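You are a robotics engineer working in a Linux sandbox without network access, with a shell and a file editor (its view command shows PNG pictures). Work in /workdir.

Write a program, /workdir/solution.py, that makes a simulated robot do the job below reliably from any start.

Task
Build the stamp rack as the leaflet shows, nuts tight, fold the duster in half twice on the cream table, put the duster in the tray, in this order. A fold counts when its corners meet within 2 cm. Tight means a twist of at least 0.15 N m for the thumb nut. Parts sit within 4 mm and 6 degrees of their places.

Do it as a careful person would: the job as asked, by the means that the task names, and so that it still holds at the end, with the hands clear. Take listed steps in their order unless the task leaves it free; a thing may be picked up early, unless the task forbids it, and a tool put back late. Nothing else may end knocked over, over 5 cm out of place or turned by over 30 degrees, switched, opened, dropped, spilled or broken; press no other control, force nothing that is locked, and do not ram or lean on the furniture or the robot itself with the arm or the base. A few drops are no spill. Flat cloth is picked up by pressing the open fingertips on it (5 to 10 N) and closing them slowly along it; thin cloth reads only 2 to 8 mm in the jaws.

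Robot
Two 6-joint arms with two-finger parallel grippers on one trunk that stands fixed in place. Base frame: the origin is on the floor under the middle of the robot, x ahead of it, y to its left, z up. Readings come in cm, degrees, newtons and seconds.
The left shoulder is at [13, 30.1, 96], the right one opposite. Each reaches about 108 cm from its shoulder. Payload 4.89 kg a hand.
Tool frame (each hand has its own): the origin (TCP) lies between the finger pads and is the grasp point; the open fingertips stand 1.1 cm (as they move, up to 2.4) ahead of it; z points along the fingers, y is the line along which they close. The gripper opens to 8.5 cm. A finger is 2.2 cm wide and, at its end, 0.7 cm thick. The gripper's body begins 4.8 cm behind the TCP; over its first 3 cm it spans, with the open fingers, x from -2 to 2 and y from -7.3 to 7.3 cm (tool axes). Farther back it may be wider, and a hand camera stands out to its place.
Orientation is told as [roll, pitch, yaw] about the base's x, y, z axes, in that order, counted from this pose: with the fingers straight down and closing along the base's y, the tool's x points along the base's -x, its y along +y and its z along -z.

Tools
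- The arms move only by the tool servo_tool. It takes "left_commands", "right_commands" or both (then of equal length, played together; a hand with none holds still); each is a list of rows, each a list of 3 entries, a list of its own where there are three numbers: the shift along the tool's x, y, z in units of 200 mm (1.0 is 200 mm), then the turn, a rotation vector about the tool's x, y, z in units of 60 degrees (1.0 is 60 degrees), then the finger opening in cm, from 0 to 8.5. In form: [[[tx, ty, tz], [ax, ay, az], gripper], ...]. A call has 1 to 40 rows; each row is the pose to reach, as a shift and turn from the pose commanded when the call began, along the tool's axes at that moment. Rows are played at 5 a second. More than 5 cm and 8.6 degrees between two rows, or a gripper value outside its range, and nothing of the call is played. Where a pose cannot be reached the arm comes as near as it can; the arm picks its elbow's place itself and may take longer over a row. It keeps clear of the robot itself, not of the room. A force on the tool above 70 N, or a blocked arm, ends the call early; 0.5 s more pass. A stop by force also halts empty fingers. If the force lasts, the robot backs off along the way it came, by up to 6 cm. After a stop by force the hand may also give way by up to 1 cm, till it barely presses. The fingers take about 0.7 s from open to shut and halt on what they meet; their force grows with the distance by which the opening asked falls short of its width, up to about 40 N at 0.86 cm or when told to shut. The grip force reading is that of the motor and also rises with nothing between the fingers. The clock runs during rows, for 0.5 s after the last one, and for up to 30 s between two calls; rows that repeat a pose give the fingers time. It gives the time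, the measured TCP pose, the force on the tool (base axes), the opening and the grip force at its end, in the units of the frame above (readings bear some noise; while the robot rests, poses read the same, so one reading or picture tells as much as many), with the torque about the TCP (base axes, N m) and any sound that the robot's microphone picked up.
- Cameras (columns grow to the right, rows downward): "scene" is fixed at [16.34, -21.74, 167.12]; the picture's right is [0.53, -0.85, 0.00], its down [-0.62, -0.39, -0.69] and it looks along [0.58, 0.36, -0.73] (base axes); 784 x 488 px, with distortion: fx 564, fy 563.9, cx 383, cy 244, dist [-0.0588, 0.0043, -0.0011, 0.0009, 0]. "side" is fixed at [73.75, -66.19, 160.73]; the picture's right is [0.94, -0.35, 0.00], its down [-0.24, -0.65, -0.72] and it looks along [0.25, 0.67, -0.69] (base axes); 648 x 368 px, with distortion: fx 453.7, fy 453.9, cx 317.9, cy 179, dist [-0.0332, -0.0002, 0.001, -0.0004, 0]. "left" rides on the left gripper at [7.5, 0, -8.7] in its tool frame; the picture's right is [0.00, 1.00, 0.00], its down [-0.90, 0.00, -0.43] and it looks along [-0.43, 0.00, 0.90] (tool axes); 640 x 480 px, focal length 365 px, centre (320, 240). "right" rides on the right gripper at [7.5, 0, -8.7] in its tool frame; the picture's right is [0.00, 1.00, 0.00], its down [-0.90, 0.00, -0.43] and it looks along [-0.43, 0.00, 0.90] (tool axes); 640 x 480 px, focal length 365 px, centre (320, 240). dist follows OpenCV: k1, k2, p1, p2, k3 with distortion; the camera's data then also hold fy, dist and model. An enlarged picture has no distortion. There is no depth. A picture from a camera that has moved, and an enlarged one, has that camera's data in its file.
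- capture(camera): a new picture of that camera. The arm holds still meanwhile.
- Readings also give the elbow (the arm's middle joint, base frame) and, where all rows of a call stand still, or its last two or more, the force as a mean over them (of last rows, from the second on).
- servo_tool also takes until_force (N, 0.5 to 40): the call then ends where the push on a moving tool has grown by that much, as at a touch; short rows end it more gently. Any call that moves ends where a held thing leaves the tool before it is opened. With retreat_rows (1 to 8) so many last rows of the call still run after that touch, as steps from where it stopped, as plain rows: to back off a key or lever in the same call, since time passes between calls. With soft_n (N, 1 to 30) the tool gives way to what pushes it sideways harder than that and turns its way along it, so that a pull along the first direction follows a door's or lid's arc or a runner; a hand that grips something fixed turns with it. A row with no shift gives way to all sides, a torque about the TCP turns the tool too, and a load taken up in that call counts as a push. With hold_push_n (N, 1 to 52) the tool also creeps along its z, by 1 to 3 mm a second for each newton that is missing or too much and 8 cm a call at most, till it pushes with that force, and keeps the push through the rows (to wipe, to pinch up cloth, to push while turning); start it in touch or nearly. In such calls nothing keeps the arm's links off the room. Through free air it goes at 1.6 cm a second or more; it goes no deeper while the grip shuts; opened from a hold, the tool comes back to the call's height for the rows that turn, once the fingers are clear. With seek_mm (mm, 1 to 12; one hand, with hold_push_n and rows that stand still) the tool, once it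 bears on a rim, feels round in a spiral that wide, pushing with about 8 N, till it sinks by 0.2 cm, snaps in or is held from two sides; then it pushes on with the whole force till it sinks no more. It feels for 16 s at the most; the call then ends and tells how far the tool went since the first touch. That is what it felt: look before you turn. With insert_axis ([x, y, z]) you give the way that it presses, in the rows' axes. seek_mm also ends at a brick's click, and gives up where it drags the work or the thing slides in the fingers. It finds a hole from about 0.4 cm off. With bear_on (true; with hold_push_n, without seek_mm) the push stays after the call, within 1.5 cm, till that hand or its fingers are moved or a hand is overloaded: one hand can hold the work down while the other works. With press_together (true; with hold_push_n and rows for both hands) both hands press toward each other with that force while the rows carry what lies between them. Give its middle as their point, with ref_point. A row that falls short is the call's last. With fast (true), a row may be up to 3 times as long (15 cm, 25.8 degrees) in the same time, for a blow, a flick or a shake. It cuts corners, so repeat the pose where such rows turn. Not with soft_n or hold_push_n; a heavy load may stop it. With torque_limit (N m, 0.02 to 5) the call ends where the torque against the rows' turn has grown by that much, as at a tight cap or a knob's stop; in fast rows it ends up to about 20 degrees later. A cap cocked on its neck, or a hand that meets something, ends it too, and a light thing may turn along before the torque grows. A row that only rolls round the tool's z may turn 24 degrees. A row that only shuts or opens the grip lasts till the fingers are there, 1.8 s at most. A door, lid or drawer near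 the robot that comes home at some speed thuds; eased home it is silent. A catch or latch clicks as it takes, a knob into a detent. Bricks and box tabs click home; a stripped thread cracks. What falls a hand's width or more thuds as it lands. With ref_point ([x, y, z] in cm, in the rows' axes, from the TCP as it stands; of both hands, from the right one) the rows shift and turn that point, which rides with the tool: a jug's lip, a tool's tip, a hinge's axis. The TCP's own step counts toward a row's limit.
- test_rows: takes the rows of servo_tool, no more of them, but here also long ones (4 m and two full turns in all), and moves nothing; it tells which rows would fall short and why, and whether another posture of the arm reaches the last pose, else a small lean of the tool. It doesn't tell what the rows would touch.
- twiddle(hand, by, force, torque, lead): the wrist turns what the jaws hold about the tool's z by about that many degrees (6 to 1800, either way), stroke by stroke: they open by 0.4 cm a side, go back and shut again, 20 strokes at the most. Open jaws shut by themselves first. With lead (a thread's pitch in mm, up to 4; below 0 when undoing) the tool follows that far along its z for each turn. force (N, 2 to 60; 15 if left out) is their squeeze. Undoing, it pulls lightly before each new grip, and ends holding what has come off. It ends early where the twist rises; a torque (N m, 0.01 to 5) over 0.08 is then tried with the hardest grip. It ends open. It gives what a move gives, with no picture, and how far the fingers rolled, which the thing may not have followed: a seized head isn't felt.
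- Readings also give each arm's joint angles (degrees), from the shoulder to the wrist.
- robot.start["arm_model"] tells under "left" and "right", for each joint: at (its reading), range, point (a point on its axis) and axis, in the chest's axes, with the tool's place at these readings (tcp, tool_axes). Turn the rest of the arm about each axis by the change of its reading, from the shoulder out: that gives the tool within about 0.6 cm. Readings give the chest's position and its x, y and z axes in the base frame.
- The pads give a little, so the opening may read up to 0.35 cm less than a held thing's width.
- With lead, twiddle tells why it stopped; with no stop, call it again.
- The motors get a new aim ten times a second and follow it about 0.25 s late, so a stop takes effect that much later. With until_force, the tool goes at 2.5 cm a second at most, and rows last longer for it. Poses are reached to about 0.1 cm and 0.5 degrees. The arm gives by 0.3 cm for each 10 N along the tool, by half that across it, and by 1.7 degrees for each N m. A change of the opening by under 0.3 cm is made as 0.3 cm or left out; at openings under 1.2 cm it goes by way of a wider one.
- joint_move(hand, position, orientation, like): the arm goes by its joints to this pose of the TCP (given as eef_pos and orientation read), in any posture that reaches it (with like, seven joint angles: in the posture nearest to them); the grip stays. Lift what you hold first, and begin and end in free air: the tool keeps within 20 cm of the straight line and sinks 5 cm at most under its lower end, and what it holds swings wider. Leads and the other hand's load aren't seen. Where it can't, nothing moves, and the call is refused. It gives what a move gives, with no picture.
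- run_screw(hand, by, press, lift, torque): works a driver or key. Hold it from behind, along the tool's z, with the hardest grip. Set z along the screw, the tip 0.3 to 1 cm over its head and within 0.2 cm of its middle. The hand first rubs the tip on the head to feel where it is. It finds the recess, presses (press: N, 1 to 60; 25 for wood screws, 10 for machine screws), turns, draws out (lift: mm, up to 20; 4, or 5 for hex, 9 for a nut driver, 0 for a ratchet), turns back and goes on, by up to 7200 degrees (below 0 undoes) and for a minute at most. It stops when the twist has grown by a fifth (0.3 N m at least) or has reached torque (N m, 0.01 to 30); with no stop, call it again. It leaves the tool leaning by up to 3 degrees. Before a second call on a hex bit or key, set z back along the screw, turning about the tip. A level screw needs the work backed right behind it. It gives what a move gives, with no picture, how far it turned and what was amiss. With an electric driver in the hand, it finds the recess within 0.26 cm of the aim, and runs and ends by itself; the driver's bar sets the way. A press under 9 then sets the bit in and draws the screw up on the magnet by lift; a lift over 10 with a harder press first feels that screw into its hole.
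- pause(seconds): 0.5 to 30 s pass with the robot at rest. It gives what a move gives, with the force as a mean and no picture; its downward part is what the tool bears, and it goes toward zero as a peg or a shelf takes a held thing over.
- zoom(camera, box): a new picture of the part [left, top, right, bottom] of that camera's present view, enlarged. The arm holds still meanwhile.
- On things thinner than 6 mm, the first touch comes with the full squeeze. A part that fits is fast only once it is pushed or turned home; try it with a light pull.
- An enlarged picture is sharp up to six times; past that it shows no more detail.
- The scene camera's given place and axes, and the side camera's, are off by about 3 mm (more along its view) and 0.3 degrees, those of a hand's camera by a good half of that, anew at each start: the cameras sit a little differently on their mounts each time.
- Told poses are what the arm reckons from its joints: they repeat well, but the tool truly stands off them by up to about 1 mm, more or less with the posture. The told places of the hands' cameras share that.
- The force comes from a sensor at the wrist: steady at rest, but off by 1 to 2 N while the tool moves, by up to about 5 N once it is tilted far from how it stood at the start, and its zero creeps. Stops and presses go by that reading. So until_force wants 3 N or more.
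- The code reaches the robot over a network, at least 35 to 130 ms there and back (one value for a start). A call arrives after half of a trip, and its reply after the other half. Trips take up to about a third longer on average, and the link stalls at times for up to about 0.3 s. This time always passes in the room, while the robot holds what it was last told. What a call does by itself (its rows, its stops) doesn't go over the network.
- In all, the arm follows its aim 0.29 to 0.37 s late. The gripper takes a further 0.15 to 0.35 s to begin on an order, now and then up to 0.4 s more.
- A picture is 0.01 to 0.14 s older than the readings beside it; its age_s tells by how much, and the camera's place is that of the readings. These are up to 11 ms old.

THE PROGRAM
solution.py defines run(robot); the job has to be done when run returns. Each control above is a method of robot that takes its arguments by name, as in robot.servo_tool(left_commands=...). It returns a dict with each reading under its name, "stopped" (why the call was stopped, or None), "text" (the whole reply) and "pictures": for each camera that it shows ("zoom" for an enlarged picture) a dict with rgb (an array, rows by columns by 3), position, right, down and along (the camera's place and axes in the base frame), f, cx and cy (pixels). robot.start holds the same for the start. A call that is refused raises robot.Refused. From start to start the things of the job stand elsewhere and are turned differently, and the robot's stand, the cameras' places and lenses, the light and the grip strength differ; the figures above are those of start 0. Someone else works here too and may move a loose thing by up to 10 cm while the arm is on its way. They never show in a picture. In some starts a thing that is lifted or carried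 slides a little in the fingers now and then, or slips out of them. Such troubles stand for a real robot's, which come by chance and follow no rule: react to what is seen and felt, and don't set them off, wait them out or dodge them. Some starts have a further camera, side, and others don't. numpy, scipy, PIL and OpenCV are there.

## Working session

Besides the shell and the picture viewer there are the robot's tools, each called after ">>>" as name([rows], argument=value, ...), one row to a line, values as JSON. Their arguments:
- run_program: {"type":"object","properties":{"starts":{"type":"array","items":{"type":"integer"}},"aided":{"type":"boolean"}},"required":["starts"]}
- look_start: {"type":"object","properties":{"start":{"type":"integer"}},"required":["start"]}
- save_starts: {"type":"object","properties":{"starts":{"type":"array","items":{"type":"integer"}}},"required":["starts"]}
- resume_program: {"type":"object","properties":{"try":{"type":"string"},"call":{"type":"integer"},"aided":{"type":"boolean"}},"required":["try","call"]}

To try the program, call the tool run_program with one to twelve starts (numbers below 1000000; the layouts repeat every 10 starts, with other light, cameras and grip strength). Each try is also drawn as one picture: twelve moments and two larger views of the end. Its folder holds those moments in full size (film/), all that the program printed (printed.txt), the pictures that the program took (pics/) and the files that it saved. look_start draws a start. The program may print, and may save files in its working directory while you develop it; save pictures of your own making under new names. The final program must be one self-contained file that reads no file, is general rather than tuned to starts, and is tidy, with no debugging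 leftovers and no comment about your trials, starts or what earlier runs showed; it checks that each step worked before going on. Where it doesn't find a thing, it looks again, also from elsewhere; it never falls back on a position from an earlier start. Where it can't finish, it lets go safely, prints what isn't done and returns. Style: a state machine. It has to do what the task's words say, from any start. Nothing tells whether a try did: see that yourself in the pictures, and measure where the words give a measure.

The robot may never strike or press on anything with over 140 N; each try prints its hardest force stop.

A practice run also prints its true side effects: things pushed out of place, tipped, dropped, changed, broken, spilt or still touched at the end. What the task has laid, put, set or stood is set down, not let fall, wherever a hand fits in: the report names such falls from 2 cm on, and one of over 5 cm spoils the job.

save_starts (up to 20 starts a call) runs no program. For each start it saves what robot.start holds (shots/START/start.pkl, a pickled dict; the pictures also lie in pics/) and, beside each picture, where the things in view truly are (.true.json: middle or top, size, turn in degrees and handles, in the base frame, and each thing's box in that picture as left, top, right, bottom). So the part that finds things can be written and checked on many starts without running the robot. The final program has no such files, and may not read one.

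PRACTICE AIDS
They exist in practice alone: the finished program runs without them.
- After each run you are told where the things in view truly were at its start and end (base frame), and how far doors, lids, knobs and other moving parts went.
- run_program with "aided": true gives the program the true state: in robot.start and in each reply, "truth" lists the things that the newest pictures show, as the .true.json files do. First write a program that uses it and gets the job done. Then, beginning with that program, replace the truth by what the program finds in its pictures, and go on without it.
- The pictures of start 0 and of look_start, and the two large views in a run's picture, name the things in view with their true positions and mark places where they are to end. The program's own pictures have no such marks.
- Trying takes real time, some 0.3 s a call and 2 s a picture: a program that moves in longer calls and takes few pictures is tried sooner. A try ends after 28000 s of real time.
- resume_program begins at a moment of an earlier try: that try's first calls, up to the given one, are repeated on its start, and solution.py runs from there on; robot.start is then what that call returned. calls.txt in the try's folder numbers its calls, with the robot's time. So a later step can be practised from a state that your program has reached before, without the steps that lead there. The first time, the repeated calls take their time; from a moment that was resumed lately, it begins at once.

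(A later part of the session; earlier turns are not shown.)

```bash
cd /workdir && cat src/40_bench.py src/50_plan.py
```

```text
# ---------------------------------------------------------------- where the parts are

SURE = 0.42
RESTING_TILTS = {"post": (0, 90), "nut": (0, 90), "knob": (0, 180, 72), "stamp": (0, 98, 72)}
YAW_PERIODS = {"board": 180, "base": 180, "pad": 180, "post": 90, "bar": 360}
PACKED = {"bar": [(-6.8, 0.0, BOARD_TOP + 1.0)], "post": [(7.0, -9.0, 0.4), (7.0, 9.0, 0.4)]}
UPSIDE_DOWN = turn(X * 180)


def resting_rotations(part):
    """The ways in which a part may lie on something flat."""
    step = float(np.clip(65 / part.shape.radius, 6, 36))
    for tilt in RESTING_TILTS.get(part.kind, (0,)):
        period = 360 if tilt % 180 else YAW_PERIODS.get(part.kind, step)
        for share in stations(period, step):
            yield turn(Z * (share - 0.5) * period) @ turn(Y * tilt)


def outline_scores(shape, frame, shifts, views, others):
    """For each shift of a shape, how well the views show its colour inside a contrasting outline."""
    middle = apply(frame, shape.middle)
    total, count = np.zeros(len(shifts)), np.full(len(shifts), 12.0)
    for view in views:
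        edges = visible_edges(shape, frame, view, others, False)
        rows = slice(None, None, len(edges.points) // 40 + 1)
        pixels = edges.pixels[rows] + (view.project(middle + shifts) - view.project(middle))[:, None]
        band = edges.normals[rows] * view.scale(middle) * np.clip(0.1 * shape.radius, 0.28, 0.6)
        contrast = norm(pick_pixels(view.image, pixels + band) - pick_pixels(view.image, pixels - band))
        marks = 0.2 + 0.8 * np.tanh(contrast / 0.2)
        for colour in set(edges.colours[rows]):
            columns = edges.colours[rows] == colour
            inside, outside = (pick_pixels(view.likeness(colour), (pixels + side * band)[:, columns])
                               for side in (-1, 1))
            marks[:, columns] *= inside * (1 - 0.4 * outside)
        shown = pick_pixels(view.clear, pixels) > 0
        total += (marks * shown).sum(1)
        count += shown.sum(1)
    return total / count


def hole_evidence(frame, views):
    """Above zero if the views show a nut's hole at the foot of this pose, below zero if at its top."""
    evidence = 0.0
    for view, (z, face) in itertools.product(views, ((0.0, -1), (1.4, 1))):
        core, ring = (apply(frame, np.c_[circle(radius), np.full(16, z)]) for radius in (0.15, 0.7))
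        facing = face * unit(view.eye - core[0]) @ frame[:3, 2]
        if facing > 0.2 and view.shows(ring).all():
            core, ring = (np.median(pick_pixels(view.image, view.project(p))[:, 0]) for p in (core, ring))
            evidence -= face * facing * np.clip(0.78 - core / ring, -0.2, 0.2)
    return evidence


class Bench:
    """What is known about the things on the table, and how to find them in pictures."""

    def __init__(self):
        self.board, self.base = Part("board", "oak"), Part("base", "walnut")
        self.parts = [self.board, self.base, Part("bar", "beech"), Part("post", "walnut"),
                      Part("post", "walnut"), Part("pad", "purple")]
        self.parts += [Part("stamp", colour) for colour in SLOT_Y]
        self.parts += [Part("knob", "black") for _ in SLOT_Y] + [Part("nut", "brass") for _ in range(2)]
        self.heaps = np.zeros((0, 3))

    def known(self, *without):
        return [part for part in self.parts if part.pose is not None and part not in without]

    @property
    def limits(self):
        """The low and high corner of the work area: from the table's edge to the leaflet."""
        if self.board.pose is None:
            return np.array([55.0, 20.0]), np.array([100.0, 90.0])
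        return self.board.middle[:2] + (-15.0, -48.0), self.board.middle[:2] + (28.0, 28.0)

    def grid(self, pitch):
        low, high = self.limits
        xs, ys = np.meshgrid(*(np.arange(a, b, pitch) for a, b in zip(low, high)), indexing="ij")
        return np.stack([xs, ys, np.full(xs.shape, TABLE)], -1)

    def floor(self, points, *without):
        """The height of the flat surface that a thing at each point would rest on."""
        heights = np.full(np.shape(points)[:-1], TABLE)
        for part in self.known(*without):
            if part.kind in ("board", "base", "pad") and part.tilt < 6:
                local, corner = apply(inverse(part.pose), points), 2 * part.shape.middle - part.shape.hull.min(0)
                top = part.pose[2, 3] + (BOARD_TOP if part is self.board else corner[2])
                over = (np.abs(local[..., :2]) < corner[:2]).all(-1)
                heights = np.where(over, np.maximum(heights, top), heights)
        return heights

    def map_heaps(self, views):
        """Mark the large heaps of cloth, which are obstacles and no parts."""
        grid = self.grid(1.0) + 2.0 * Z
        votes = sum(view.shows(grid) * np.maximum(view.colour_at("red", grid), view.colour_at("brass", grid))
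                    for view in views)
        mask = (votes > 0.4 * np.maximum(sum(view.shows(grid) for view in views), 1)) & (self.floor(grid) == TABLE)
        mask = cv2.morphologyEx(mask.astype(np.uint8), cv2.MORPH_OPEN, np.ones((5, 5), np.uint8))
        self.heaps = grid[mask > 0]

    def patches(self, part, views, near):
        """Groups of places that show the part's colour and are not explained by a known part."""
        pitch = 0.35 if part.round else 0.5 if part.shape.radius < 8 else 0.8
        grid = self.grid(pitch)
        grid[..., 2] = self.floor(grid, part) + 1.3
        wanted = np.ones(grid.shape[:2], bool) if near is None else norm((grid - near)[..., :2]) < 1 + part.shape.radius
        others = [other for other in self.known(part) if other.middle[2] > TABLE + 1.5 or other.round
                  or other.colour == part.colour]
        votes, count = np.zeros(wanted.shape), np.zeros(wanted.shape)
        for view in views:
            shown = view.shows(grid)
            found = wanted & shown & (view.colour_at(part.colour, grid) > 0.5)
            lowered = grid[found] + 1.6 * unit(grid[found] - view.eye) * (not part.round)
            found[found] = ~hidden_by(others, lowered, view.eye, 0.1)
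            votes, count = votes + found, count + shown
        mask = (votes > 0) & (votes >= 0.4 * count)
        mask = cv2.morphologyEx(binary_fill_holes(mask).astype(np.uint8), cv2.MORPH_OPEN, np.ones((2, 2), np.uint8))
        number, labels = cv2.connectedComponents(mask)
        groups = []
        for label in range(1, number):
            area = (labels == label).sum() * pitch ** 2
            if 0.45 * part.shape.radius < area < (45 if part.round else 900):
                grown = cv2.dilate((labels == label).astype(np.uint8), np.ones((3, 3), np.uint8))
                groups.append(grid[grown > 0])
        return sorted(groups, key=len, reverse=True)[:6]

    def guesses(self, part, views, near):
        """Rough poses of the part, the most likely first."""
        anchor = Z * 1.1 if part.kind == "stamp" else part.shape.middle
        found = []
        for places, rotation in itertools.product(self.patches(part, views, near), list(resting_rotations(part))):
            middle = places.mean(0)
            frame = pose(middle - rotation @ anchor, rotation)
            frame[2, 3] = middle[2] - 1.3 - (part.shape.hull @ rotation[2]).min()
            scores = outline_scores(part.shape, frame, places - middle, views, self.known(part, self.board))
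            found.append((scores.max(), shifted(frame, places[scores.argmax()] - middle)))
        found.sort(key=lambda entry: -entry[0])
        flat = [entry for entry in found[3:] if abs(entry[1][2, 2]) > 0.99]
        return [frame for score, frame in found[:3] + flat[:2] if score > max(0.15, 0.6 * found[0][0])]

    def refine(self, part, frame, views, spans):
        """Fit a part from a rough pose; a pose that is not level has to fit clearly better."""
        others = self.known(part)
        if abs(frame[2, 2]) > 0.999:
            level_fit = fit_shape(part.shape, frame, views, SLIDING, spans, others)
            if part.round or level_fit.score > 0.6 or len(views) < 2:
                return level_fit
            fit = fit_shape(part.shape, level_fit.pose, views, FREE, spans, others)
            tipped = abs(fit.pose[2, 2]) < 0.997 and fit.score > level_fit.score + 0.08
            return fit if tipped else level_fit
        fit = fit_shape(part.shape, frame, views, FREE if len(views) > 1 else SLIDING, spans, others)
        hull = apply(fit.pose, part.shape.hull)
        gaps = hull[:, 2] - self.floor(0.8 * hull + 0.2 * hull.mean(0), part)
        return fit._replace(score=fit.score - 0.04 - 0.2 * np.clip(abs(gaps.min()) - 0.35, 0, 1))

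    def search(self, part, views, near=None):
        """Find a part in the views, in any pose. Returns whether it was found."""
        frames = [] if part.pose is None else [part.pose]
        if self.board.pose is not None and near is None:
            frames += [self.board.pose @ pose(place) for place in PACKED.get(part.kind, ())]
        fits = self.vacant(part, [self.refine(part, frame, views, FINE) for frame in frames])
        if part.round or not any(fit.score > SURE + 0.1 for fit in fits):
            spans = COARSE[1:] if part.round else COARSE
            fits += self.vacant(part, [self.refine(part, frame, views, spans)
                                       for frame in self.guesses(part, views, near)])
        best = max(fits, key=lambda fit: fit.score, default=None)
        part.score = 0 if best is None else best.score  #DEV
        if best is None or best.score < SURE - 0.12:
            return False
        part.pose = best.pose
        if part.kind == "nut" and hole_evidence(part.pose, views) < 0:
            part.pose = part.pose @ pose(2 * part.shape.middle, UPSIDE_DOWN)
        return True

    def vacant(self, part, fits):
        """The fits that do not put the part where another one is."""
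        others = self.known(part, self.base)
        return [fit for fit in fits if not any(
            (other.shape.depth(apply(inverse(other.pose) @ fit.pose, part.shape.core)) > 0).mean() > 0.3
            or norm(apply(fit.pose, part.shape.middle) - other.middle) < 1.2 for other in others)]

    def update(self, views):
        """Find every loose part anew."""
        loose = [part for part in self.parts if not part.fitted]
        for part in loose:
            if part.pose is not None and self.refine(part, part.pose, views, FINE).score < SURE:
                part.pose = None
        for part in loose:
            if part.pose is None:
                self.search(part, views)
        self.map_heaps(views)
# ---------------------------------------------------------------- grips and paths

# frame: the tool's pose in the part's frame as the fingers close; held: the same once they have squared the part.
Grasp = namedtuple("Grasp", "frame held width yaw slant cost levelling")
Plan = namedtuple("Plan", "part grasp opening target cost")

ACROSS, QUARTERS, ALL_ROUND = (90, -90), (0, 90, -90, 180), range(0, 360, 15)
# Where a part may be gripped: the point between the pads, the width there, how far the
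# fingertips pass that point, and the hand's yaws. The first of each list is preferred.
GRIPS = {
    "base": [((0, y, 1.9), 7.0, 0.9, ACROSS) for y in (0, -4, 4, -7, 7)],
    "pad": [((0, 0, 1.3), 4.6, 0.35, ACROSS), ((0, 0, 1.3), 7.2, 0.3, (0, 180)),
            ((0, -1.8, 1.3), 4.6, 0.35, ACROSS), ((0, 1.8, 1.3), 4.6, 0.35, ACROSS)],
    "post": [((0, 0, 8.0), 1.6, 2.0, QUARTERS), ((0, 0, 5.5), 1.6, 0.15, QUARTERS),
             ((0, 0, 8.0), 1.6, 0.15, QUARTERS), ((0, 0, 2.5), 1.6, 0.15, QUARTERS)],
    "bar": [((-0.2, y, 0.3), 4.0, depth, ACROSS) for depth in (0.8, 0.15) for y in (2.5, -2.5)],
    "nut": [((0, 0, 0.8), 2.45, depth, ALL_ROUND) for depth in (0.48, 0.25)],
    "stamp": [((0, 0, 4.93), 2.2, 0.68, ALL_ROUND), ((0, 0, 1.1), 3.2, 0.55, ALL_ROUND)],
    "knob": [((0, 0, 1.45), 2.6, depth, ALL_ROUND) for depth in (0.85, 0.35)],
}
# A round part that lies on its side may also be gripped end to end, over this length.
LENGTHS = {"nut": 1.4, "stamp": PEG_TOP, "knob": 2.2}
# The gap on each side between pad and part, and the room round the hand: from easy to tight.
LEEWAYS = ((1.1, 0.7), (0.7, 0.35), (0.4, 0.12))


@lru_cache(maxsize=None)
def grasps_of(kind):
    """All the tool poses, in the part's frame, that grip a kind of part."""
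    grips = [(anchor, width, depth, [(yaw, turn(Z * yaw)) for yaw in yaws])
             for anchor, width, depth, yaws in GRIPS[kind]]
    if kind in LENGTHS:
        grips.append((Z * LENGTHS[kind] / 2, LENGTHS[kind], 0.55,
                      [(yaw, turn(Z * yaw) @ turn(X * side)) for yaw in ACROSS for side in ACROSS]))
    grasps = []
    for rank, (anchor, width, depth, turns) in enumerate(grips):
        for (yaw, rotation), slant in itertools.product(turns, [*range(-180, 180, 10), -65, -55, -5, 5, 55, 65]):
            sides = (0.0,) if abs(slant) <= 20 else (0.0, -0.5, 0.5)
            cants = (0, -4, 4, -7, 7, -10, 10) if kind in ("base", "pad", "bar") else (0,)
            for side, cant in itertools.product(sides, cants):
                frame, held = (pose(anchor, rotation @ turn(Y * slant) @ turn(X * angle) @ DOWN)
                               @ pose((side, 0, depth - fingertip(width))) for angle in (cant, 0))
                cost = 4 * rank + 8 * abs(side) + 2 * abs(cant)
                grasps.append(Grasp(frame, held, width, yaw, slant, cost, rotation.T))
    return grasps


class Space:
    """The obstacles on the table as points, for testing poses of the hand and its load."""

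    def __init__(self, bench, *without):
        self.parts = bench.known(*without)
        clouds = [part.cloud for part in self.parts] + [bench.heaps + Z * up for up in (0.0, 2.0, 4.0)]
        self.points = np.concatenate(clouds)
        self.points = self.points[self.points[:, 2] > TABLE + 0.15]
        self.points = self.points[np.argsort(self.points[:, 2])]
        self.far = bench.limits[1][0]

    def hits(self, frame, boxes):
        """Whether any obstacle lies in one of the boxes, which are given in the frame."""
        low, high = boxes[:, 0], boxes[:, 1]
        lowest = frame[2, 3] + np.minimum(low * frame[2, :3], high * frame[2, :3]).sum(1).min()
        points = apply(inverse(frame), self.points[np.searchsorted(self.points[:, 2], lowest):])
        points = points[((points > low.min(0)) & (points < high.max(0))).all(1)][:, None]
        return ((points > low) & (points < high)).all(2).any()

    def admits_hand(self, arm, frame, opening, room, under=0.1):
        """Whether the hand fits at a pose, with some room round it and under its fingertips."""
        boxes = hand_boxes(round(opening, 1)).copy()
        margins = np.tile([room, room, under], (len(boxes), 1))
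        margins[4:] += 0.3
        margins[-1] += 0.5
        lows = frame[2, 3] + np.minimum(boxes[:, 0] * frame[2, :3], boxes[:, 1] * frame[2, :3]).sum(1)
        fars = frame[0, 3] + np.maximum(boxes[:, 0] * frame[0, :3], boxes[:, 1] * frame[0, :3]).sum(1)
        if (lows < TABLE + margins[:, 2]).any() or (fars > self.far + 0.25 * (lows - TABLE)).any():
            return False
        if self.hits(frame, boxes + np.stack([-margins, margins], 1)):
            return False
        if frame[2, 2] > -0.8:
            joints = arm.posture(frame).joints
            return joints[:, 2].min() > TABLE + 7 and all(
                segment_distance(self.points[::5], a, b).min() > 6.5 for a, b in zip(joints, joints[1:]))
        return True

    def admits_part(self, part, frame, room):
        """Whether a part's bounding box, grown by some room, is free at a pose."""
        hull = part.shape.hull
        return not self.hits(frame, np.array([[hull.min(0) - room, hull.max(0) + room]]))

    def covers(self, part):
        """Whether another loose part lies on the part or over it."""
        back = inverse(part.pose)
        return any(part.shape.hides(apply(back, other.cloud), apply(back, part.middle - 999 * Z), -0.2).sum() > 3
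                   for other in self.parts if other.kind not in ("board", "base") and not other.fitted
                   and norm(other.middle - part.middle) < other.shape.radius + part.shape.radius)


class Planner:
    """Chooses grips, places to put things down, and paths."""

    def __init__(self, bench, arm):
        self.bench, self.arm = bench, arm

    def strain(self, frame):
        """How awkward a pose of the hand is; None if the arm cannot take it."""
        posture = self.arm.posture(frame)
        if posture.spare < 0:
            return None
        lean, camera_low = angle_between(frame[:3, 2], -Z), max(-frame[2, 0], 0)
        return (abs(posture.roll) / 25 + max(1.5 - posture.spare, 0) * 3 + (lean / 20) ** 2
                + 25 * camera_low ** 2 + 40 * abs(frame[2, 1]))

    def leeway(self, space, frame, width):
        """The index of the easiest of LEEWAYS with which the hand gets to a pose, or None."""
        if not space.admits_hand(self.arm, frame, width + 0.5, 0.0):
            return None
        way = [frame] + [shifted(frame, by) for by in (-2 * frame[:3, 2], -5 * frame[:3, 2], 3 * Z)]
        for index, (gap, room) in enumerate(LEEWAYS):
            if all(space.admits_hand(self.arm, at, min(width + 2 * gap, WIDE), room) for at in way):
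                return index
        return None

    def picks(self, part, grasps):
        """The grasps that the arm can take on a part as it lies, with their costs."""
        for grasp in grasps:
            frame = part.pose @ grasp.frame
            if frame[2, 2] < -0.38 and abs(frame[2, 1]) < 0.4 and (strain := self.strain(frame)) is not None:
                if grasp.frame[2, 1] == grasp.held[2, 1] or not self.arm.reaches(part.pose @ grasp.held, 0.5):
                    yield grasp.cost + strain, grasp

    @staticmethod
    def clears_itself(part, grasp):
        """Whether the pads alone touch the part."""
        boxes = hand_boxes(round(grasp.width + 0.2, 1))
        points = apply(inverse(grasp.held), part.shape.cloud)[:, None]
        return not ((points > boxes[:, 0]) & (points < boxes[:, 1])).all(2).any()

    def best(self, part, options, targets_for, *without):
        """The cheapest plan among (cost, grasp) options; targets_for gives a grasp's (cost, pose) targets."""
        space, best, tried = Space(self.bench, part, *without), None, 0
        if space.covers(part):
            return None
        for cost, grasp in sorted(options, key=lambda option: option[0]):
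            if (best and cost >= best.cost) or tried >= (12 if best else 40):
                break
            tight = self.leeway(space, part.pose @ grasp.frame, grasp.width)
            if tight is None or not self.clears_itself(part, grasp):
                continue
            tried += 1
            strains = [(extra, self.strain(target @ grasp.held), target) for extra, target in targets_for(grasp)]
            targets = [(extra + strain, target) for extra, strain, target in strains if strain is not None]
            for extra, target in sorted(targets, key=lambda entry: entry[0])[:30]:
                total = cost + 5 * tight + extra
                if best and total >= best.cost:
                    break
                cramped = self.leeway(space, target @ grasp.held, grasp.width)
                if cramped is not None and not (best and total + 5 * cramped >= best.cost):
                    opening = min(grasp.width + 2 * LEEWAYS[tight][0], WIDE)
                    best = Plan(part, grasp, opening, target, total + 5 * cramped)
        return best

    def mounting(self, part, target, *without):
        """A plan to take an upright part straight to a pose, or None."""
        if part.tilt > (3 if part.round else 8):
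            return None
        slant = {"nut": 0, "stamp": 5, "knob": 10}.get(part.kind, 20)
        grasps = [grasp for grasp in grasps_of(part.kind) if abs(grasp.slant) <= slant
                  and (grasp.cost == 0 or part.kind in ("pad", "bar", "base"))]
        options = [(cost + 0.3 * abs(grasp.slant), grasp) for cost, grasp in self.picks(part, grasps)]

        def targets_for(grasp):
            if part.kind in ("nut", "knob"):
                return [(0, target @ level((0, 0, 0), yaw - grasp.yaw)) for yaw in (0, 90, -90)]
            period = YAW_PERIODS.get(part.kind, 360)
            nearest = period * round(wrap(part.yaw - bearing(target[:3, 0])) / period)
            return [(15 * abs(k), target @ level((0, 0, 0), nearest + k * period)) for k in (0, -1, 1)]

        return self.best(part, options, targets_for, *without)

    def free_spots(self, part):
        """Places on the bare table, in easy reach, with their costs."""
        grid = self.bench.grid(2.5).reshape(-1, 3)
        offset = grid - self.bench.board.middle
        grid = grid[(offset[:, 0] > -8) & (offset[:, 0] < 13) & (np.abs(offset[:, 1] + 6) < 28)]
        points = Space(self.bench, part).points[::4]
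        room = KDTree(points[:, :2]).query(grid[:, :2])[0] - part.shape.radius
        costs = 0.08 * norm(grid - part.middle) + 1.5 * np.maximum(6 - room, 0)
        spots = []
        for k in np.argsort(costs):
            if room[k] > 1.5 and all(norm(grid[k] - spot) > 4 for _, spot in spots):
                spots.append((costs[k], grid[k]))
        return spots[:10]

    @staticmethod
    def resting(grasp, tilt):
        """The rotation at which a gripped part can be put down with a given tilt, or None."""
        for angle in (0, 90, -90, 180):
            rotation = turn(Y * angle) @ grasp.levelling
            if abs(rotation[2, 2] - math.cos(math.radians(tilt))) < 0.1 and rotation[2] @ grasp.held[:3, 2] < -0.38:
                return rotation
        return None

    def layings(self, part, grasp, tilt, spots):
        """Poses in which a gripped part is put down on the table, with their costs."""
        frame = pose((0, 0, 0), self.resting(grasp, tilt))
        tips = apply(frame @ grasp.held, box_corners(*hand_boxes(grasp.width)[0]))[:, 2].min()
        height = max(-apply(frame, part.shape.hull)[:, 2].min(), 0.12 - tips)
        return [(cost, level(spot + Z * height, yaw) @ frame) for cost, spot in spots for yaw in range(0, 360, 30)]

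    def restaging(self, part, *without):
        """A plan to put a part down in the open: upright, or else as near to upright as can be."""
        picks, spots = list(self.picks(part, grasps_of(part.kind))), self.free_spots(part)
        for tilt in (0, 90, 180):
            if tilt > part.tilt + 45 or (tilt == 90 and part.kind == "bar"):
                continue
            rotations = [self.resting(grasp, tilt) for _, grasp in picks]
            options = [(cost + (angle_between(rotation @ grasp.held[:3, 2], -Z) / 20) ** 2, grasp)
                       for (cost, grasp), rotation in zip(picks, rotations) if rotation is not None]
            plan = self.best(part, options, lambda grasp: self.layings(part, grasp, tilt, spots), *without)
            if plan:
                return plan
        return None

    def next_move(self, part, target):
        """What to do first to get a part to a pose: mount it, or else restage it or a neighbour."""
        plan = self.mounting(part, target)
        if plan:
            return plan, True
        loose = [other for other in self.bench.known(part) if other.round and not other.fitted]
        gaps = {other: min(-part.shape.depth(apply(inverse(frame), other.cloud)).max() for frame in (part.pose, target))
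                for other in loose}
        near = sorted((other for other in loose if gaps[other] < 6), key=gaps.get)
        plans = itertools.chain(
            (self.restaging(other) for other in near if self.mounting(part, target, other)),
            (self.restaging(other) for other in [part] if part is not self.bench.base),
            (self.restaging(other) for other in near if self.restaging(part, other)),
            (self.restaging(other) for other in near if gaps[other] < 2))
        return next(filter(None, plans), None), False

    def route(self, goal, opening, load=None, hold=None):
        """Waypoints to a pose: up, across at the lowest safe height, and down."""
        arm, space = self.arm, Space(self.bench, load)
        far = norm((goal[:3, 3] - arm.aim[:3, 3])[:2]) > 8
        lowest = TABLE + 16.5 if far and load is None else min(arm.aim[2, 3], goal[2, 3])

        def free(frame):
            if load is not None and not (apply(frame @ hold, load.shape.hull)[:, 2].min() > TABLE + 1
                                         and space.admits_part(load, frame @ hold, 1.2)):
                return False
            return space.admits_hand(arm, frame, opening, 1.2, 1.2)

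        for height in np.arange(lowest, max(lowest, TABLE + 27) + 1, 1.5):
            first, last = (arm.drawn_in(shifted(end, Z * max(height - end[2, 3], 0))) for end in (arm.aim, goal))
            if all(free(frame) for frame in arm.line([last], 1.5, first)[:-1]):
                break
        return [first, last, goal]
```

```bash
cd /workdir && cat src/60_handling.py src/70_rack.py src/90_job.py
```

```text
# ---------------------------------------------------------------- taking and carrying

class Handler:
    """Finds, takes, carries and puts down the kit's parts with one hand."""

    def __init__(self, rig, arm):
        self.rig, self.arm = rig, arm
        self.bench = Bench()
        self.planner = Planner(self.bench, arm)
        self.load = self.grasp = self.hold = self.hold_bias = None

    @property
    def load_pose(self):
        return self.arm.pose @ self.hold

    def travel(self, goal, opening=None):
        """Go to a pose over whatever is in the way."""
        arm, goal = self.arm, self.arm.drawn_in(goal)
        opening = arm.grip if opening is None else opening
        poses, start = [], arm.aim
        for corner in self.planner.route(goal, max(opening, arm.opening), self.load, self.hold):
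            if not np.allclose(corner, start, atol=0.02):
                poses += arm.line([corner], 3.0 if self.load else 4.5, start) + [corner]
                start = corner
        track = [(arm.drawn_in(frame), opening if k else arm.grip) for k, frame in enumerate(poses)]
        stopped = self.rig.play({arm: track or [(goal, opening)]})
        self.check_hold()
        if stopped:
            raise Setback(f"the hand stopped on its way ({stopped})")
        if not self.load and abs(arm.opening - opening) > 0.35:
            self.rig.set_grip(arm, opening)

    def check_hold(self):
        if self.load and self.arm.opening < self.grasp.width - 0.45:
            part, self.load = self.load, None
            part.pose = None
            raise Slipped(f"the {part.name} slipped out of the fingers")

    def rise(self, by):
        self.rig.move(self.arm, [self.arm.drawn_in(shifted(self.arm.aim, Z * by))], step=1.5)

    def survey(self, attempt=0):
        """Look over the work area from four places, others at each attempt, and find the loose parts."""
        bench, views = self.bench, []
        if bench.board.pose is None:
            self.travel(hand_pose((68, self.arm.shoulder[1] + (14, 0, 28)[attempt % 3], TABLE + 30)), WIDE)
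            views.append(self.rig.look(self.arm))
            if not bench.search(bench.board, views):
                raise Setback("the kit's board is not in sight")
        middle = at_height(bench.board.middle, TABLE + 25) + (5 * heading(130 * attempt) if attempt else 0)
        for offset in ((-9, 11, 0), (6, 11, 0), (6, -13, 0), (-9, -13, 0)):
            self.travel(hand_pose(middle + offset), WIDE)
            views.append(self.rig.look(self.arm))
        bench.update(views)
        self.show("survey", views)  #DEV

    def inspect(self, part):
        """Find how exactly a part lies, from two near viewpoints."""
        middle, views = part.middle, []
        axis = part.pose[:3, 2]
        across = unit(at_height(axis, 0)) if part.kind == "nut" and abs(axis[2]) < 0.5 else Y
        for side in (1, -1):
            eye = at_height(middle, TABLE + 20) + 8 * side * across
            eye[0] = min(eye[0], middle[0] + 6) - 0.5 * part.shape.radius
            self.travel(hand_pose(eye), WIDE)
            views.append(self.rig.look_at(self.arm, [middle], part.shape.radius + 2.5))
        if not self.bench.search(part, views, middle):
            part.pose = None
            raise Setback(f"the {part.name} is no longer where it was")
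        if part.round and abs(part.pose[2, 2]) < 0.99:
            across = unit(cross(Z, part.pose[:3, 2]))
            part.pose[:3, :2] = np.c_[cross(across, part.pose[:3, 2]), across]
        self.show("inspect", views, part)  #DEV

    def find_label(self, part):
        """Turn an upright stamp's frame so that its lettering faces the frame's front."""
        angles = np.arange(0, 360, 3)
        outward = np.array([heading(angle) for angle in angles])
        ink, best = np.zeros(len(angles)), np.zeros(len(angles))
        for yaw in (0, 115, -115):
            self.travel(hand_pose(at_height(part.middle, TABLE + 17) - 6 * heading(yaw), yaw), WIDE)
            view = self.rig.look_at(self.arm, part.cloud)
            self.confirm(part, view)
            band = part.pose[:3, 3] + 1.62 * outward[:, None] + np.arange(0.7, 1.4, 0.04)[:, None] * Z
            pale = pick_pixels(view.image, view.project(band))
            pale = (pale.min(-1) > 0.7 * pale.max(-1)).mean(1)
            facing = (unit(view.eye - band[:, 0]) * outward).sum(1) * view.shows(band[:, 0])
            facing[hidden_by(self.bench.known(part), band[:, 0], view.eye)] = 0
            better = facing > np.maximum(best, 0.17)
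            ink[better], best[better] = pale[better], facing[better]
            lettered = ink > 0.15
            if lettered.sum() > 8:
                mean = bearing(outward[lettered].sum(0))
                spread = wrap(angles[lettered] - mean)
                spread = spread[np.abs(spread) < 60]
                middle = mean + (spread.min(initial=0) + spread.max(initial=0)) / 2
                part.pose = level(part.pose[:3, 3], middle + 180)
                if (best[np.abs(wrap(angles - middle)) < 50] > 0).all():
                    break
        self.show("label", [view], part, "".join("#" if i > 0.15 else "." if b else " " for i, b in zip(ink, best)))  #DEV

    def confirm(self, part, view):
        """Refine a part's pose from one view; it is a setback if the part is not there."""
        fit = self.bench.refine(part, part.pose, [view], (0.7,) + FINE)
        self.note("confirm", part, f"{fit.score:.2f}/{fit.seen}", fit.pose[:3, 3] - part.pose[:3, 3])  #DEV
        if fit.score < 0.33 or norm(apply(fit.pose, part.shape.middle) - part.middle) > 0.9:
            self.show("gone", [view], part)  #DEV
            part.pose = None
            raise Setback(f"the {part.name} is no longer where it was")
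        part.pose = fit.pose

    def take(self, plan):
        """Look at a part once more from close by, grip it and lift it."""
        arm, part, grasp = self.arm, plan.part, plan.grasp
        self.note("take", part, f"yaw {grasp.yaw} slant {grasp.slant} w {grasp.width} op {plan.opening:.1f} cost {plan.cost:.0f}", plan.target[:3, 3])  #DEV
        self.travel(part.pose @ grasp.frame @ pose(-Z * (7.5 if part.kind == "post" else 5.0)), plan.opening)
        view = self.rig.look_at(arm, part.cloud)
        self.confirm(part, view)
        self.show("hover", [view], part)  #DEV
        goal = part.pose @ grasp.frame
        near = arm.drawn_in(goal @ pose(-Z * (5.8 if part.kind == "post" else 2.5)))
        self.rig.move(arm, [near], step=1.5, rest=1)
        self.rig.settle(arm, near, tolerance=0.08, tries=2)
        self.rig.glide(arm, [shifted(arm.aim, goal[:3, 3] - near[:3, 3])], step=0.5, until_force=7)
        if norm(arm.position - goal[:3, 3]) > 0.3:
            raise Setback(f"the fingers met something on their way to the {part.name}")
        self.rig.set_grip(arm, 0)
        self.note("grip", part, arm.opening, arm.position - goal[:3, 3], arm.force)  #DEV
        if abs(arm.opening - grasp.width) > 0.35:
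            self.rig.set_grip(arm, plan.opening)
            raise Setback(f"the fingers did not get the {part.name} squarely")
        error = apply(inverse(arm.pose), goal[:3, 3]) * (1, 0, 1)
        self.load, self.grasp, self.hold = part, grasp, shifted(inverse(grasp.held), error)
        self.learn_hold()
        self.rise(3.0)
        self.check_hold()

    def fit_hold(self, view, shifts, turns):
        """The load's pose in the tool frame, fitted to a view with shifts and turns along the tool's axes."""
        axes = view.tool[:3, :3].T
        ways = freedom(axes * np.array(shifts)[:, None], axes * np.array(turns)[:, None])
        pivot = apply(inverse(self.hold), Z * (fingertip(self.grasp.width) - 0.7))
        fit = fit_shape(self.load.shape, view.tool @ self.hold, [view], ways, (0.8,) + FINE, pivot=pivot)
        return fit._replace(pose=inverse(view.tool) @ fit.pose)

    def look_at_load(self):
        return self.rig.look_at(self.arm, apply(self.load_pose, self.load.shape.hull))

    def learn_hold(self):
        """Measure how the load sits in the fingers while it still rests where it was."""
        view = self.look_at_load()
        canted = not np.allclose(self.grasp.frame, self.grasp.held)
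        fit = self.fit_hold(view, (0.3, 0.3, 0.5 * canted), (0, 3 * canted, 0))
        self.note("hold", self.load, f"{fit.score:.2f}/{fit.seen}", fit.pose[:3, 3] - self.hold[:3, 3])  #DEV
        if fit.score > 0.3:
            self.hold = fit.pose
        self.hold_bias = inverse(self.fit_hold(view, (0.2, 0.1, 1.0), (0, 10, 0)).pose) @ self.hold

    def watch_hold(self):
        """Measure whether the load has slid in the fingers since it was taken."""
        view = self.look_at_load()
        fit = self.fit_hold(view, (0.2, 0.1, 1.0), (0, 10, 0))
        hull, hold = self.load.shape.hull, fit.pose @ self.hold_bias
        self.note("watch", self.load, f"{fit.score:.2f}/{fit.seen}", hold[:3, 3] - self.hold[:3, 3], turn_vector(hold[:3, :3] @ self.hold[:3, :3].T))  #DEV
        if fit.score > 0.25 and norm(apply(hold, hull) - apply(self.hold, hull)).max() > 0.15:
            self.hold = hold
        self.load.pose = self.load_pose; self.show("held", [view], self.load)  #DEV
        if fit.score <= 0.25:
            raise Setback(f"the {self.load.name} has shifted in the fingers")

    def hand_for(self, frame):
        """The tool pose that brings the load to a pose."""
        return frame @ inverse(self.hold)

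    def lower(self, by, force, step=0.15):
        """Go straight down until something pushes back. Returns whether it did."""
        stopped = self.rig.glide(self.arm, [shifted(self.arm.aim, -Z * by)], step=step, until_force=force)
        self.check_hold()
        return bool(stopped)

    def release(self, gap=0.7, back=4.5):
        """Let go of the load and draw the hand back from it."""
        arm, part = self.arm, self.load
        part.pose, self.load = self.load_pose, None
        self.rig.set_grip(arm, min(self.grasp.width + 2 * gap, WIDE))
        away = unit(Z - arm.aim[:3, 2]) * back
        self.rig.move(arm, [arm.drawn_in(shifted(arm.aim, share * away)) for share in (0.4, 1)], step=1.5)

    def put_down(self, target):
        """Carry the load to a pose on the table and set it down there."""
        self.travel(shifted(self.hand_for(target), 2.5 * Z))
        self.lower(3.2, 4, step=0.25)
        self.release(back=7.0 if self.load.kind == "post" else 4.5)

    def put_aside(self):
        """Set the load down at some free place, the way up that the hand holds it."""
        part, rotation = self.load, self.arm.aim[:3, :3] @ self.hold[:3, :3]
        part.pose, space = self.load_pose, Space(self.bench, part)
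        targets = [pose(spot - Z * (part.shape.hull @ rotation[2]).min(), rotation)
                   for _, spot in self.planner.free_spots(part)]
        for target in targets:
            hand = shifted(self.hand_for(target), 0.6 * Z)
            if self.arm.reaches(hand) and space.admits_hand(self.arm, hand, self.grasp.width + 1.4, 0.3):
                return self.put_down(target)
        raise Setback(f"there is no room to put the {part.name} down")

    def restage(self, plan):
        """Move a part into the open, standing it up on the way."""
        self.take(plan)
        self.put_down(plan.target)
        self.inspect(plan.part)

    def fetch(self, parts, target):
        """Take one of the parts with a grip that can bring it to the target pose."""
        parts = [part for part in parts if part.pose is not None]
        if not parts:
            raise Setback("the next part is not in sight")
        plans = [(self.planner.mounting(part, target), part) for part in parts]
        part = min(plans, key=lambda entry: entry[0].cost if entry[0] else 999 + entry[1].tilt)[1]
        if part.round or part.tilt > 2:
            self.inspect(part)
        for _ in range(5):
            if part.kind == "stamp" and part.tilt < 3:
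                self.find_label(part)
            plan, direct = self.planner.next_move(part, target)
            if plan and plan.part is not part:
                self.inspect(plan.part)
                plan, direct = self.planner.next_move(part, target)
            if plan is None:
                break
            if direct:
                self.take(plan)
                return plan
            self.restage(plan)
        raise Setback(f"the hand cannot get at the {part.name}")

    def note(self, *a): pass  #DEV
    def show(self, *a): pass  #DEV
# ---------------------------------------------------------------- building the rack

Place = namedtuple("Place", "kind colour frame entry drop", defaults=[0.0])

BAR_UNDER = SOCKET_FLOOR + POST_TOP
BAR_TOP = BAR_UNDER + BAR_THICK
# The leaflet's steps in order: each part's place on the base, how far above it the part first
# engages, and how far above it the fingers may have to let go.
PLACES = [
    Place("pad", "purple", pose((0, 0, RECESS_FLOOR)), BASE_TOP - RECESS_FLOOR, 0.15),
    *(Place("post", "walnut", pose((0, y, SOCKET_FLOOR)), BASE_TOP - SOCKET_FLOOR) for y in (-SOCKET_Y, SOCKET_Y)),
    Place("bar", "beech", pose((0, 0, BAR_UNDER)), STUD_TOP - POST_TOP),
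    *(Place("nut", "brass", pose((0, y, BAR_TOP)), STUD_TOP - POST_TOP - BAR_THICK) for y in (-SOCKET_Y, SOCKET_Y)),
    *(Place("stamp", colour, pose((0, y, BAR_TOP - COLLAR_UNDER)), 1.1, 0.7) for colour, y in SLOT_Y.items()),
    *(Place("knob", "black", pose((0, y, BAR_TOP + COLLAR_TOP - COLLAR_UNDER)), PEG_TOP - COLLAR_TOP)
      for y in SLOT_Y.values()),
]
PECKS = [np.zeros(3)] + [radius * heading(angle) for radius, angles in (
    (0.17, (0, 180, 60, 240, 120, 300)), (0.32, (0, 180, 36, 216, 144, 324, 72, 252, 108, 288))) for angle in angles]
LOW_CORNERS = ((-1, 1), (-1, -1), (-1, 1))
ROLL_LIMIT = 155
THREAD_PITCH = 0.1


class Builder(Handler):
    """Puts the kit's parts in their places, one at a time."""

    def __init__(self, rig, arm):
        super().__init__(rig, arm)
        self.filled = {}
        self.built_on = None

    def target(self, place):
        return self.bench.base.pose @ place.frame

    def survey(self, attempt=0):
        """As for any loose part; what has been built stays with the base, wherever that is now."""
        base = self.bench.base
        if base.pose is not None:
            self.built_on = base.pose
        super().survey(attempt)
        if base.pose is None:
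            raise Setback("the rack's base is not in sight")
        for part in self.filled.values():
            part.pose = base.pose @ inverse(self.built_on) @ part.pose

    def nearest_fitted(self, kind, target):
        return min((part for part in self.filled.values() if part.kind == kind),
                   key=lambda part: norm(part.pose[:2, 3] - target[:2, 3]))

    def spare_at(self, base_pose):
        """How much of the arm's length is left at the farther nut, were the base at this pose."""
        return min(self.arm.posture(hand_pose(apply(base_pose, (0, y, BAR_TOP + 3.5)))).spare
                   for y in (-SOCKET_Y, SOCKET_Y))

    def site(self):
        """Where to build: where the base is, or a little nearer if the far nut would be out of reach there."""
        base = self.bench.base
        if self.spare_at(base.pose) > 0.7:
            return base.pose
        outward = self.arm.outward(base.middle)
        yaw = base.yaw + np.clip(wrap(outward - base.yaw), -8, 8)
        for distance in np.arange(0, 4.3, 0.2):
            site = level(base.pose[:3, 3] - distance * heading(outward), yaw)
            if self.spare_at(site) > 2.2:
                break
        return site

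    def prepare_site(self):
        """Move away the small parts that the rack would hem in, and bring the base within reach."""
        base, site = self.bench.base, self.site()
        for part in self.bench.known():
            on_table = self.bench.floor(part.middle, base, part) == TABLE
            if part.round and on_table and base.shape.depth(apply(inverse(site), part.cloud)).max() > -2.8:
                self.inspect(part)
                plan = self.planner.restaging(part)
                if plan:
                    self.restage(plan)
        if site is not base.pose:
            self.fetch([base], site)
            self.put_down(site)
            base.pose = level(at_height(base.pose[:3, 3], TABLE), base.yaw)
            self.inspect(base)

    def sight(self, part, point, radius, ways=freedom([X, Y])):
        """Refine a standing part's pose from an enlarged view round one of its points. Returns the shift."""
        view = self.rig.look_at(self.arm, [apply(part.pose, point)], radius)
        if self.load:
            self.load.pose = self.load_pose
        fit = fit_shape(part.shape, part.pose, [view], ways, (0.6,) + FINE, self.bench.known(part), point)
        shift = apply(fit.pose, point) - apply(part.pose, point)
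        self.note("sight", part, f"{fit.score:.2f}/{fit.seen}", shift)  #DEV
        if fit.score < 0.25 or norm(shift) > 1.0:
            self.show("lost", [view], part)  #DEV
            raise Setback(f"the {part.name} is not where it should be")
        part.pose = fit.pose
        self.show("sight", [view], part)  #DEV
        return shift

    def height_over(self, target):
        return self.load_pose[2, 3] - target[2, 3]

    def hold_at(self, frame, point=(0.0, 0.0, 0.0), tries=4):
        """Bring the load to a pose, with one of its points right on its place."""
        goal = self.hand_for(frame)
        self.rig.move(self.arm, [goal], step=1.0, rest=1)
        self.rig.settle(self.arm, goal, apply(self.hold, point), tries=tries)
        self.check_hold()

    def peck(self, target, entry, depth, force):
        """Lower the load onto a stud or peg, trying round about until it sinks by the given depth."""
        for offset in PECKS:
            self.hold_at(shifted(target, offset + Z * (entry + 0.4)))
            self.lower(entry + 0.7 + 0.05 * force, force)
            self.note("peck", self.load, offset, f"{self.height_over(target):.2f}/{entry:.2f}", self.load_pose[:2, 3] - target[:2, 3])  #DEV
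            if self.height_over(target) < entry - depth:
                return
            self.rise(0.4)
        raise Setback(f"the {self.load.name} does not go on")

    def corner_first(self, target, entry):
        """Put a block into its hollow: one corner dips in and finds the hollow's corner, the rest follows."""
        half = self.load.shape.hull.max(0)[:2]
        for attempt, corner in enumerate(LOW_CORNERS):
            pivot, out = np.array([*(half * corner), 0]), np.array([*corner, 0]) * (0.2 + 0.08 * attempt)
            tilt = np.degrees([-corner[1] * 0.085 / half[1], corner[0] * 0.085 / half[0], 0])

            def at(shift, height, share):
                return target @ pose(pivot + shift + Z * height, turn(tilt * share)) @ pose(-pivot)

            self.hold_at(at(-out, entry + 0.5, 1), pivot, tries=2)
            self.lower(1.3, 3.5)
            rim = apply(inverse(target) @ self.load_pose, pivot)[2]
            self.rig.glide(self.arm, [self.hand_for(at(0.9 * out, rim - 0.12, 1))], step=0.09)
            way = [at(0.9 * out, rim - 0.25, 0.5), at(0.8 * out, rim - 0.3, 0), at(0.8 * out, -0.6, 0)]
            self.rig.glide(self.arm, [self.hand_for(frame) for frame in way], step=0.18, until_force=9)
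            self.check_hold()
            self.note("corner", self.load, f"rim {rim - entry:.2f} h {self.height_over(target):.2f}", self.arm.force, angle_between(self.load_pose[:3, 2], Z))  #DEV
            if self.height_over(target) < entry - 0.25:
                self.rig.glide(self.arm, [self.hand_for(pose(self.load_pose[:3, 3], target[:3, :3]))], step=0.2)
                self.lower(self.height_over(target) + 0.7, 8)
                if self.height_over(target) < 0.3:
                    return
            self.rise(entry + 0.8 - self.height_over(target))
        raise Setback(f"the {self.load.name} does not go into the base")

    def fit_pad(self, place, target):
        base = self.bench.base
        relative = inverse(base.pose) @ target
        self.sight(base, Z * BASE_TOP, 9.0, SLIDING)
        self.corner_first(base.pose @ relative, place.entry)

    def fit_post(self, place, target):
        shift = self.sight(self.bench.base, at_height(place.frame[:3, 3], BASE_TOP), 4.0)
        self.corner_first(shifted(target, shift), place.entry)

    def fit_bar(self, place, target):
        studs, hand = [], self.arm.aim
        for y in (-SOCKET_Y, SOCKET_Y):
            post = self.nearest_fitted("post", target @ pose(Y * y))
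            beside = apply(post.pose, Z * STUD_TOP) - 4.0 * hand[:3, 0] - 4.5 * target[:3, 0]
            self.travel(pose(at_height(beside, hand[2, 3]), hand[:3, :3]))
            self.sight(post, Z * POST_TOP, 2.2)
            studs.append(apply(post.pose, Z * STUD_TOP))
        self.note("studs", self.load, norm(studs[1] - studs[0]))  #DEV
        target = level(at_height(np.mean(studs, 0), target[2, 3]), bearing(studs[1] - studs[0]) - 90)
        self.travel(shifted(self.hand_for(target), Z * (place.entry + 1.6)))
        self.watch_hold()
        self.peck(target, place.entry, 0.9, 4.5)
        self.lower(self.height_over(target) + 0.6, 7)

    def fit_nut(self, place, target):
        post = self.nearest_fitted("post", target)
        if angle_between(self.hold[:3, 2], -Z) > 4:
            raise Setback("the nut has tipped in the fingers")
        self.sight(post, Z * STUD_TOP, 1.6)
        target = pose(at_height(apply(post.pose, Z * STUD_TOP), target[2, 3]), target[:3, :3])
        self.hold_at(shifted(target, 0.7 * self.arm.aim[:3, 1] + Z * (place.entry + 0.5)), tries=0)
        if not self.lower(1.3, 4):
            raise Setback("the nut did not meet the stud")
        stud = self.height_over(target)
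        self.rise(0.4)
        self.peck(target, stud, 0.14, 4)
        self.screw_down()

    def screw_down(self):
        """Turn the nut stroke by stroke until it bears on the bar, then tighten it under a push."""
        arm, turned = self.arm, 0.0
        while True:
            roll = arm.posture(arm.pose).roll
            stroke = roll + ROLL_LIMIT
            stopped = self.rig.roll(arm, stroke, 0, THREAD_PITCH * stroke / 360, torque_limit=0.1)
            self.check_hold()
            turned += roll - arm.posture(arm.pose).roll
            self.note("stroke", self.load, round(turned), arm.position, arm.force, arm.torque[2], bool(stopped))  #DEV
            if turned > 3400:
                raise Setback("the nut does not take the thread")
            if not stopped or arm.posture(arm.pose).roll < 45 - ROLL_LIMIT:
                back = arm.posture(arm.pose).roll - (0 if stopped else ROLL_LIMIT)
                self.rig.roll(arm, back, self.grasp.width + 1.0, lead_in=3 if stopped else 1, end_grip=0)
                self.check_hold()
            if stopped and self.rig.roll(arm, 35, 0, step=1.0, lead_in=5, hold_push_n=12, torque_limit=0.3):
                break
        self.note("tight", self.load, round(turned), arm.position, arm.posture(arm.pose).roll, self.rig.reply["stopped"][:70])  #DEV
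        if turned < 1200:
            raise Setback("the nut binds before it is down")

    def fit_stamp(self, place, target):
        bar = self.nearest_fitted("bar", target)
        self.sight(bar, at_height(place.frame[:3, 3], BAR_THICK), 4.0)
        target = pose(at_height(apply(bar.pose, place.frame[:3, 3]), target[2, 3]), target[:3, :3])
        front = -self.bench.base.pose[:3, 0]
        self.hold_at(shifted(target, 4.2 * front + Z * place.entry), Z * COLLAR_UNDER, tries=3)
        self.rig.glide(self.arm, [shifted(self.arm.aim, -4.2 * front)], step=0.4, until_force=4)
        self.check_hold()
        self.note("slid", self.load, self.load_pose[:3, 3] - target[:3, 3], self.arm.force)  #DEV
        if norm((self.load_pose[:3, 3] - target[:3, 3])[:2]) > 0.35:
            raise Setback(f"the {self.load.name} does not go into its slot")
        self.lower(place.entry + 0.2, 3.5)

    def fit_knob(self, place, target):
        stamp = self.nearest_fitted("stamp", target)
        self.sight(stamp, Z * COLLAR_TOP, 1.8)
        target = pose(at_height(apply(stamp.pose, Z * PEG_TOP), target[2, 3]), target[:3, :3])
        self.peck(target, place.entry, 0.4, 9)
        for force in (27, 38):
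            self.lower(2.5, force, step=0.12)
            self.note("press", self.load, force, self.height_over(target), "snap" in self.rig.heard)  #DEV
            if "snap" in self.rig.heard:
                return
        raise Setback("the knob does not snap on")

    def fit(self, index):
        """Fetch a part for one of PLACES, put it there and check that it sits there."""
        place = PLACES[index]
        parts = [part for part in self.bench.parts
                 if (part.kind, part.colour) == (place.kind, place.colour) and not part.fitted]
        plan = self.fetch(parts, shifted(self.target(place), Z * place.drop))
        plan = plan._replace(target=shifted(plan.target, -Z * place.drop))
        part, front = plan.part, -self.bench.base.pose[:3, 0]
        waiting = 5.5 * front + Z * (place.entry + 2.0) if place.kind == "stamp" else Z * (place.entry + 4.0)
        self.travel(shifted(self.hand_for(plan.target), waiting))
        self.watch_hold()
        self.rig.heard = ""
        getattr(self, f"fit_{place.kind}")(place, plan.target)
        self.release(gap=0.5, back=7.0 if place.kind == "post" else 5.0)
        seat = pose(at_height(part.pose[:3, 3], plan.target[2, 3]), plan.target[:3, :3])
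        part.pose = seat
        view = self.rig.look_at(self.arm, part.cloud)
        self.confirm(part, view)
        self.show("fitted", [view], part)  #DEV
        part.fitted, self.filled[index] = True, part
# ---------------------------------------------------------------- the job

class Job:
    """The state machine. Each state is a method that returns the next state, or None at the end."""

    PATIENCE = 6

    def __init__(self, robot):
        self.rig = Rig(robot)
        self.builder = Builder(self.rig, self.rig.left)
        self.setbacks = 0
        self.fallback = self.prepare

    def run(self):
        state = self.prepare
        while state:
            try:
                state = state()
            except Setback as setback:
                print(f"{state.__name__}: {setback}")
                self.setbacks += 1
                state = self.fallback if self.setbacks <= self.PATIENCE else None

    def prepare(self):
        rig = self.rig
        for arm in (rig.left, rig.right):
            rig.calibrate(arm)
        rig.move(rig.right, [hand_pose((52, -25, TABLE + 28))])
        self.fallback = self.regroup
        return self.survey

    def regroup(self):
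        self.builder.rise(4.0)
        self.builder.check_hold()
        if self.builder.load:
            self.builder.put_aside()
        return self.survey

    def survey(self):
        self.builder.survey(self.setbacks)
        return self.assemble if len(self.builder.filled) > 1 else self.place_base

    def place_base(self):
        self.builder.prepare_site()
        return self.assemble

    def assemble(self):
        missing = [index for index in range(len(PLACES)) if index not in self.builder.filled]
        if not missing:
            return None
        self.builder.fit(missing[0])
        self.setbacks = 0
        return self.assemble


def run(robot):
    Job(robot).run()
```

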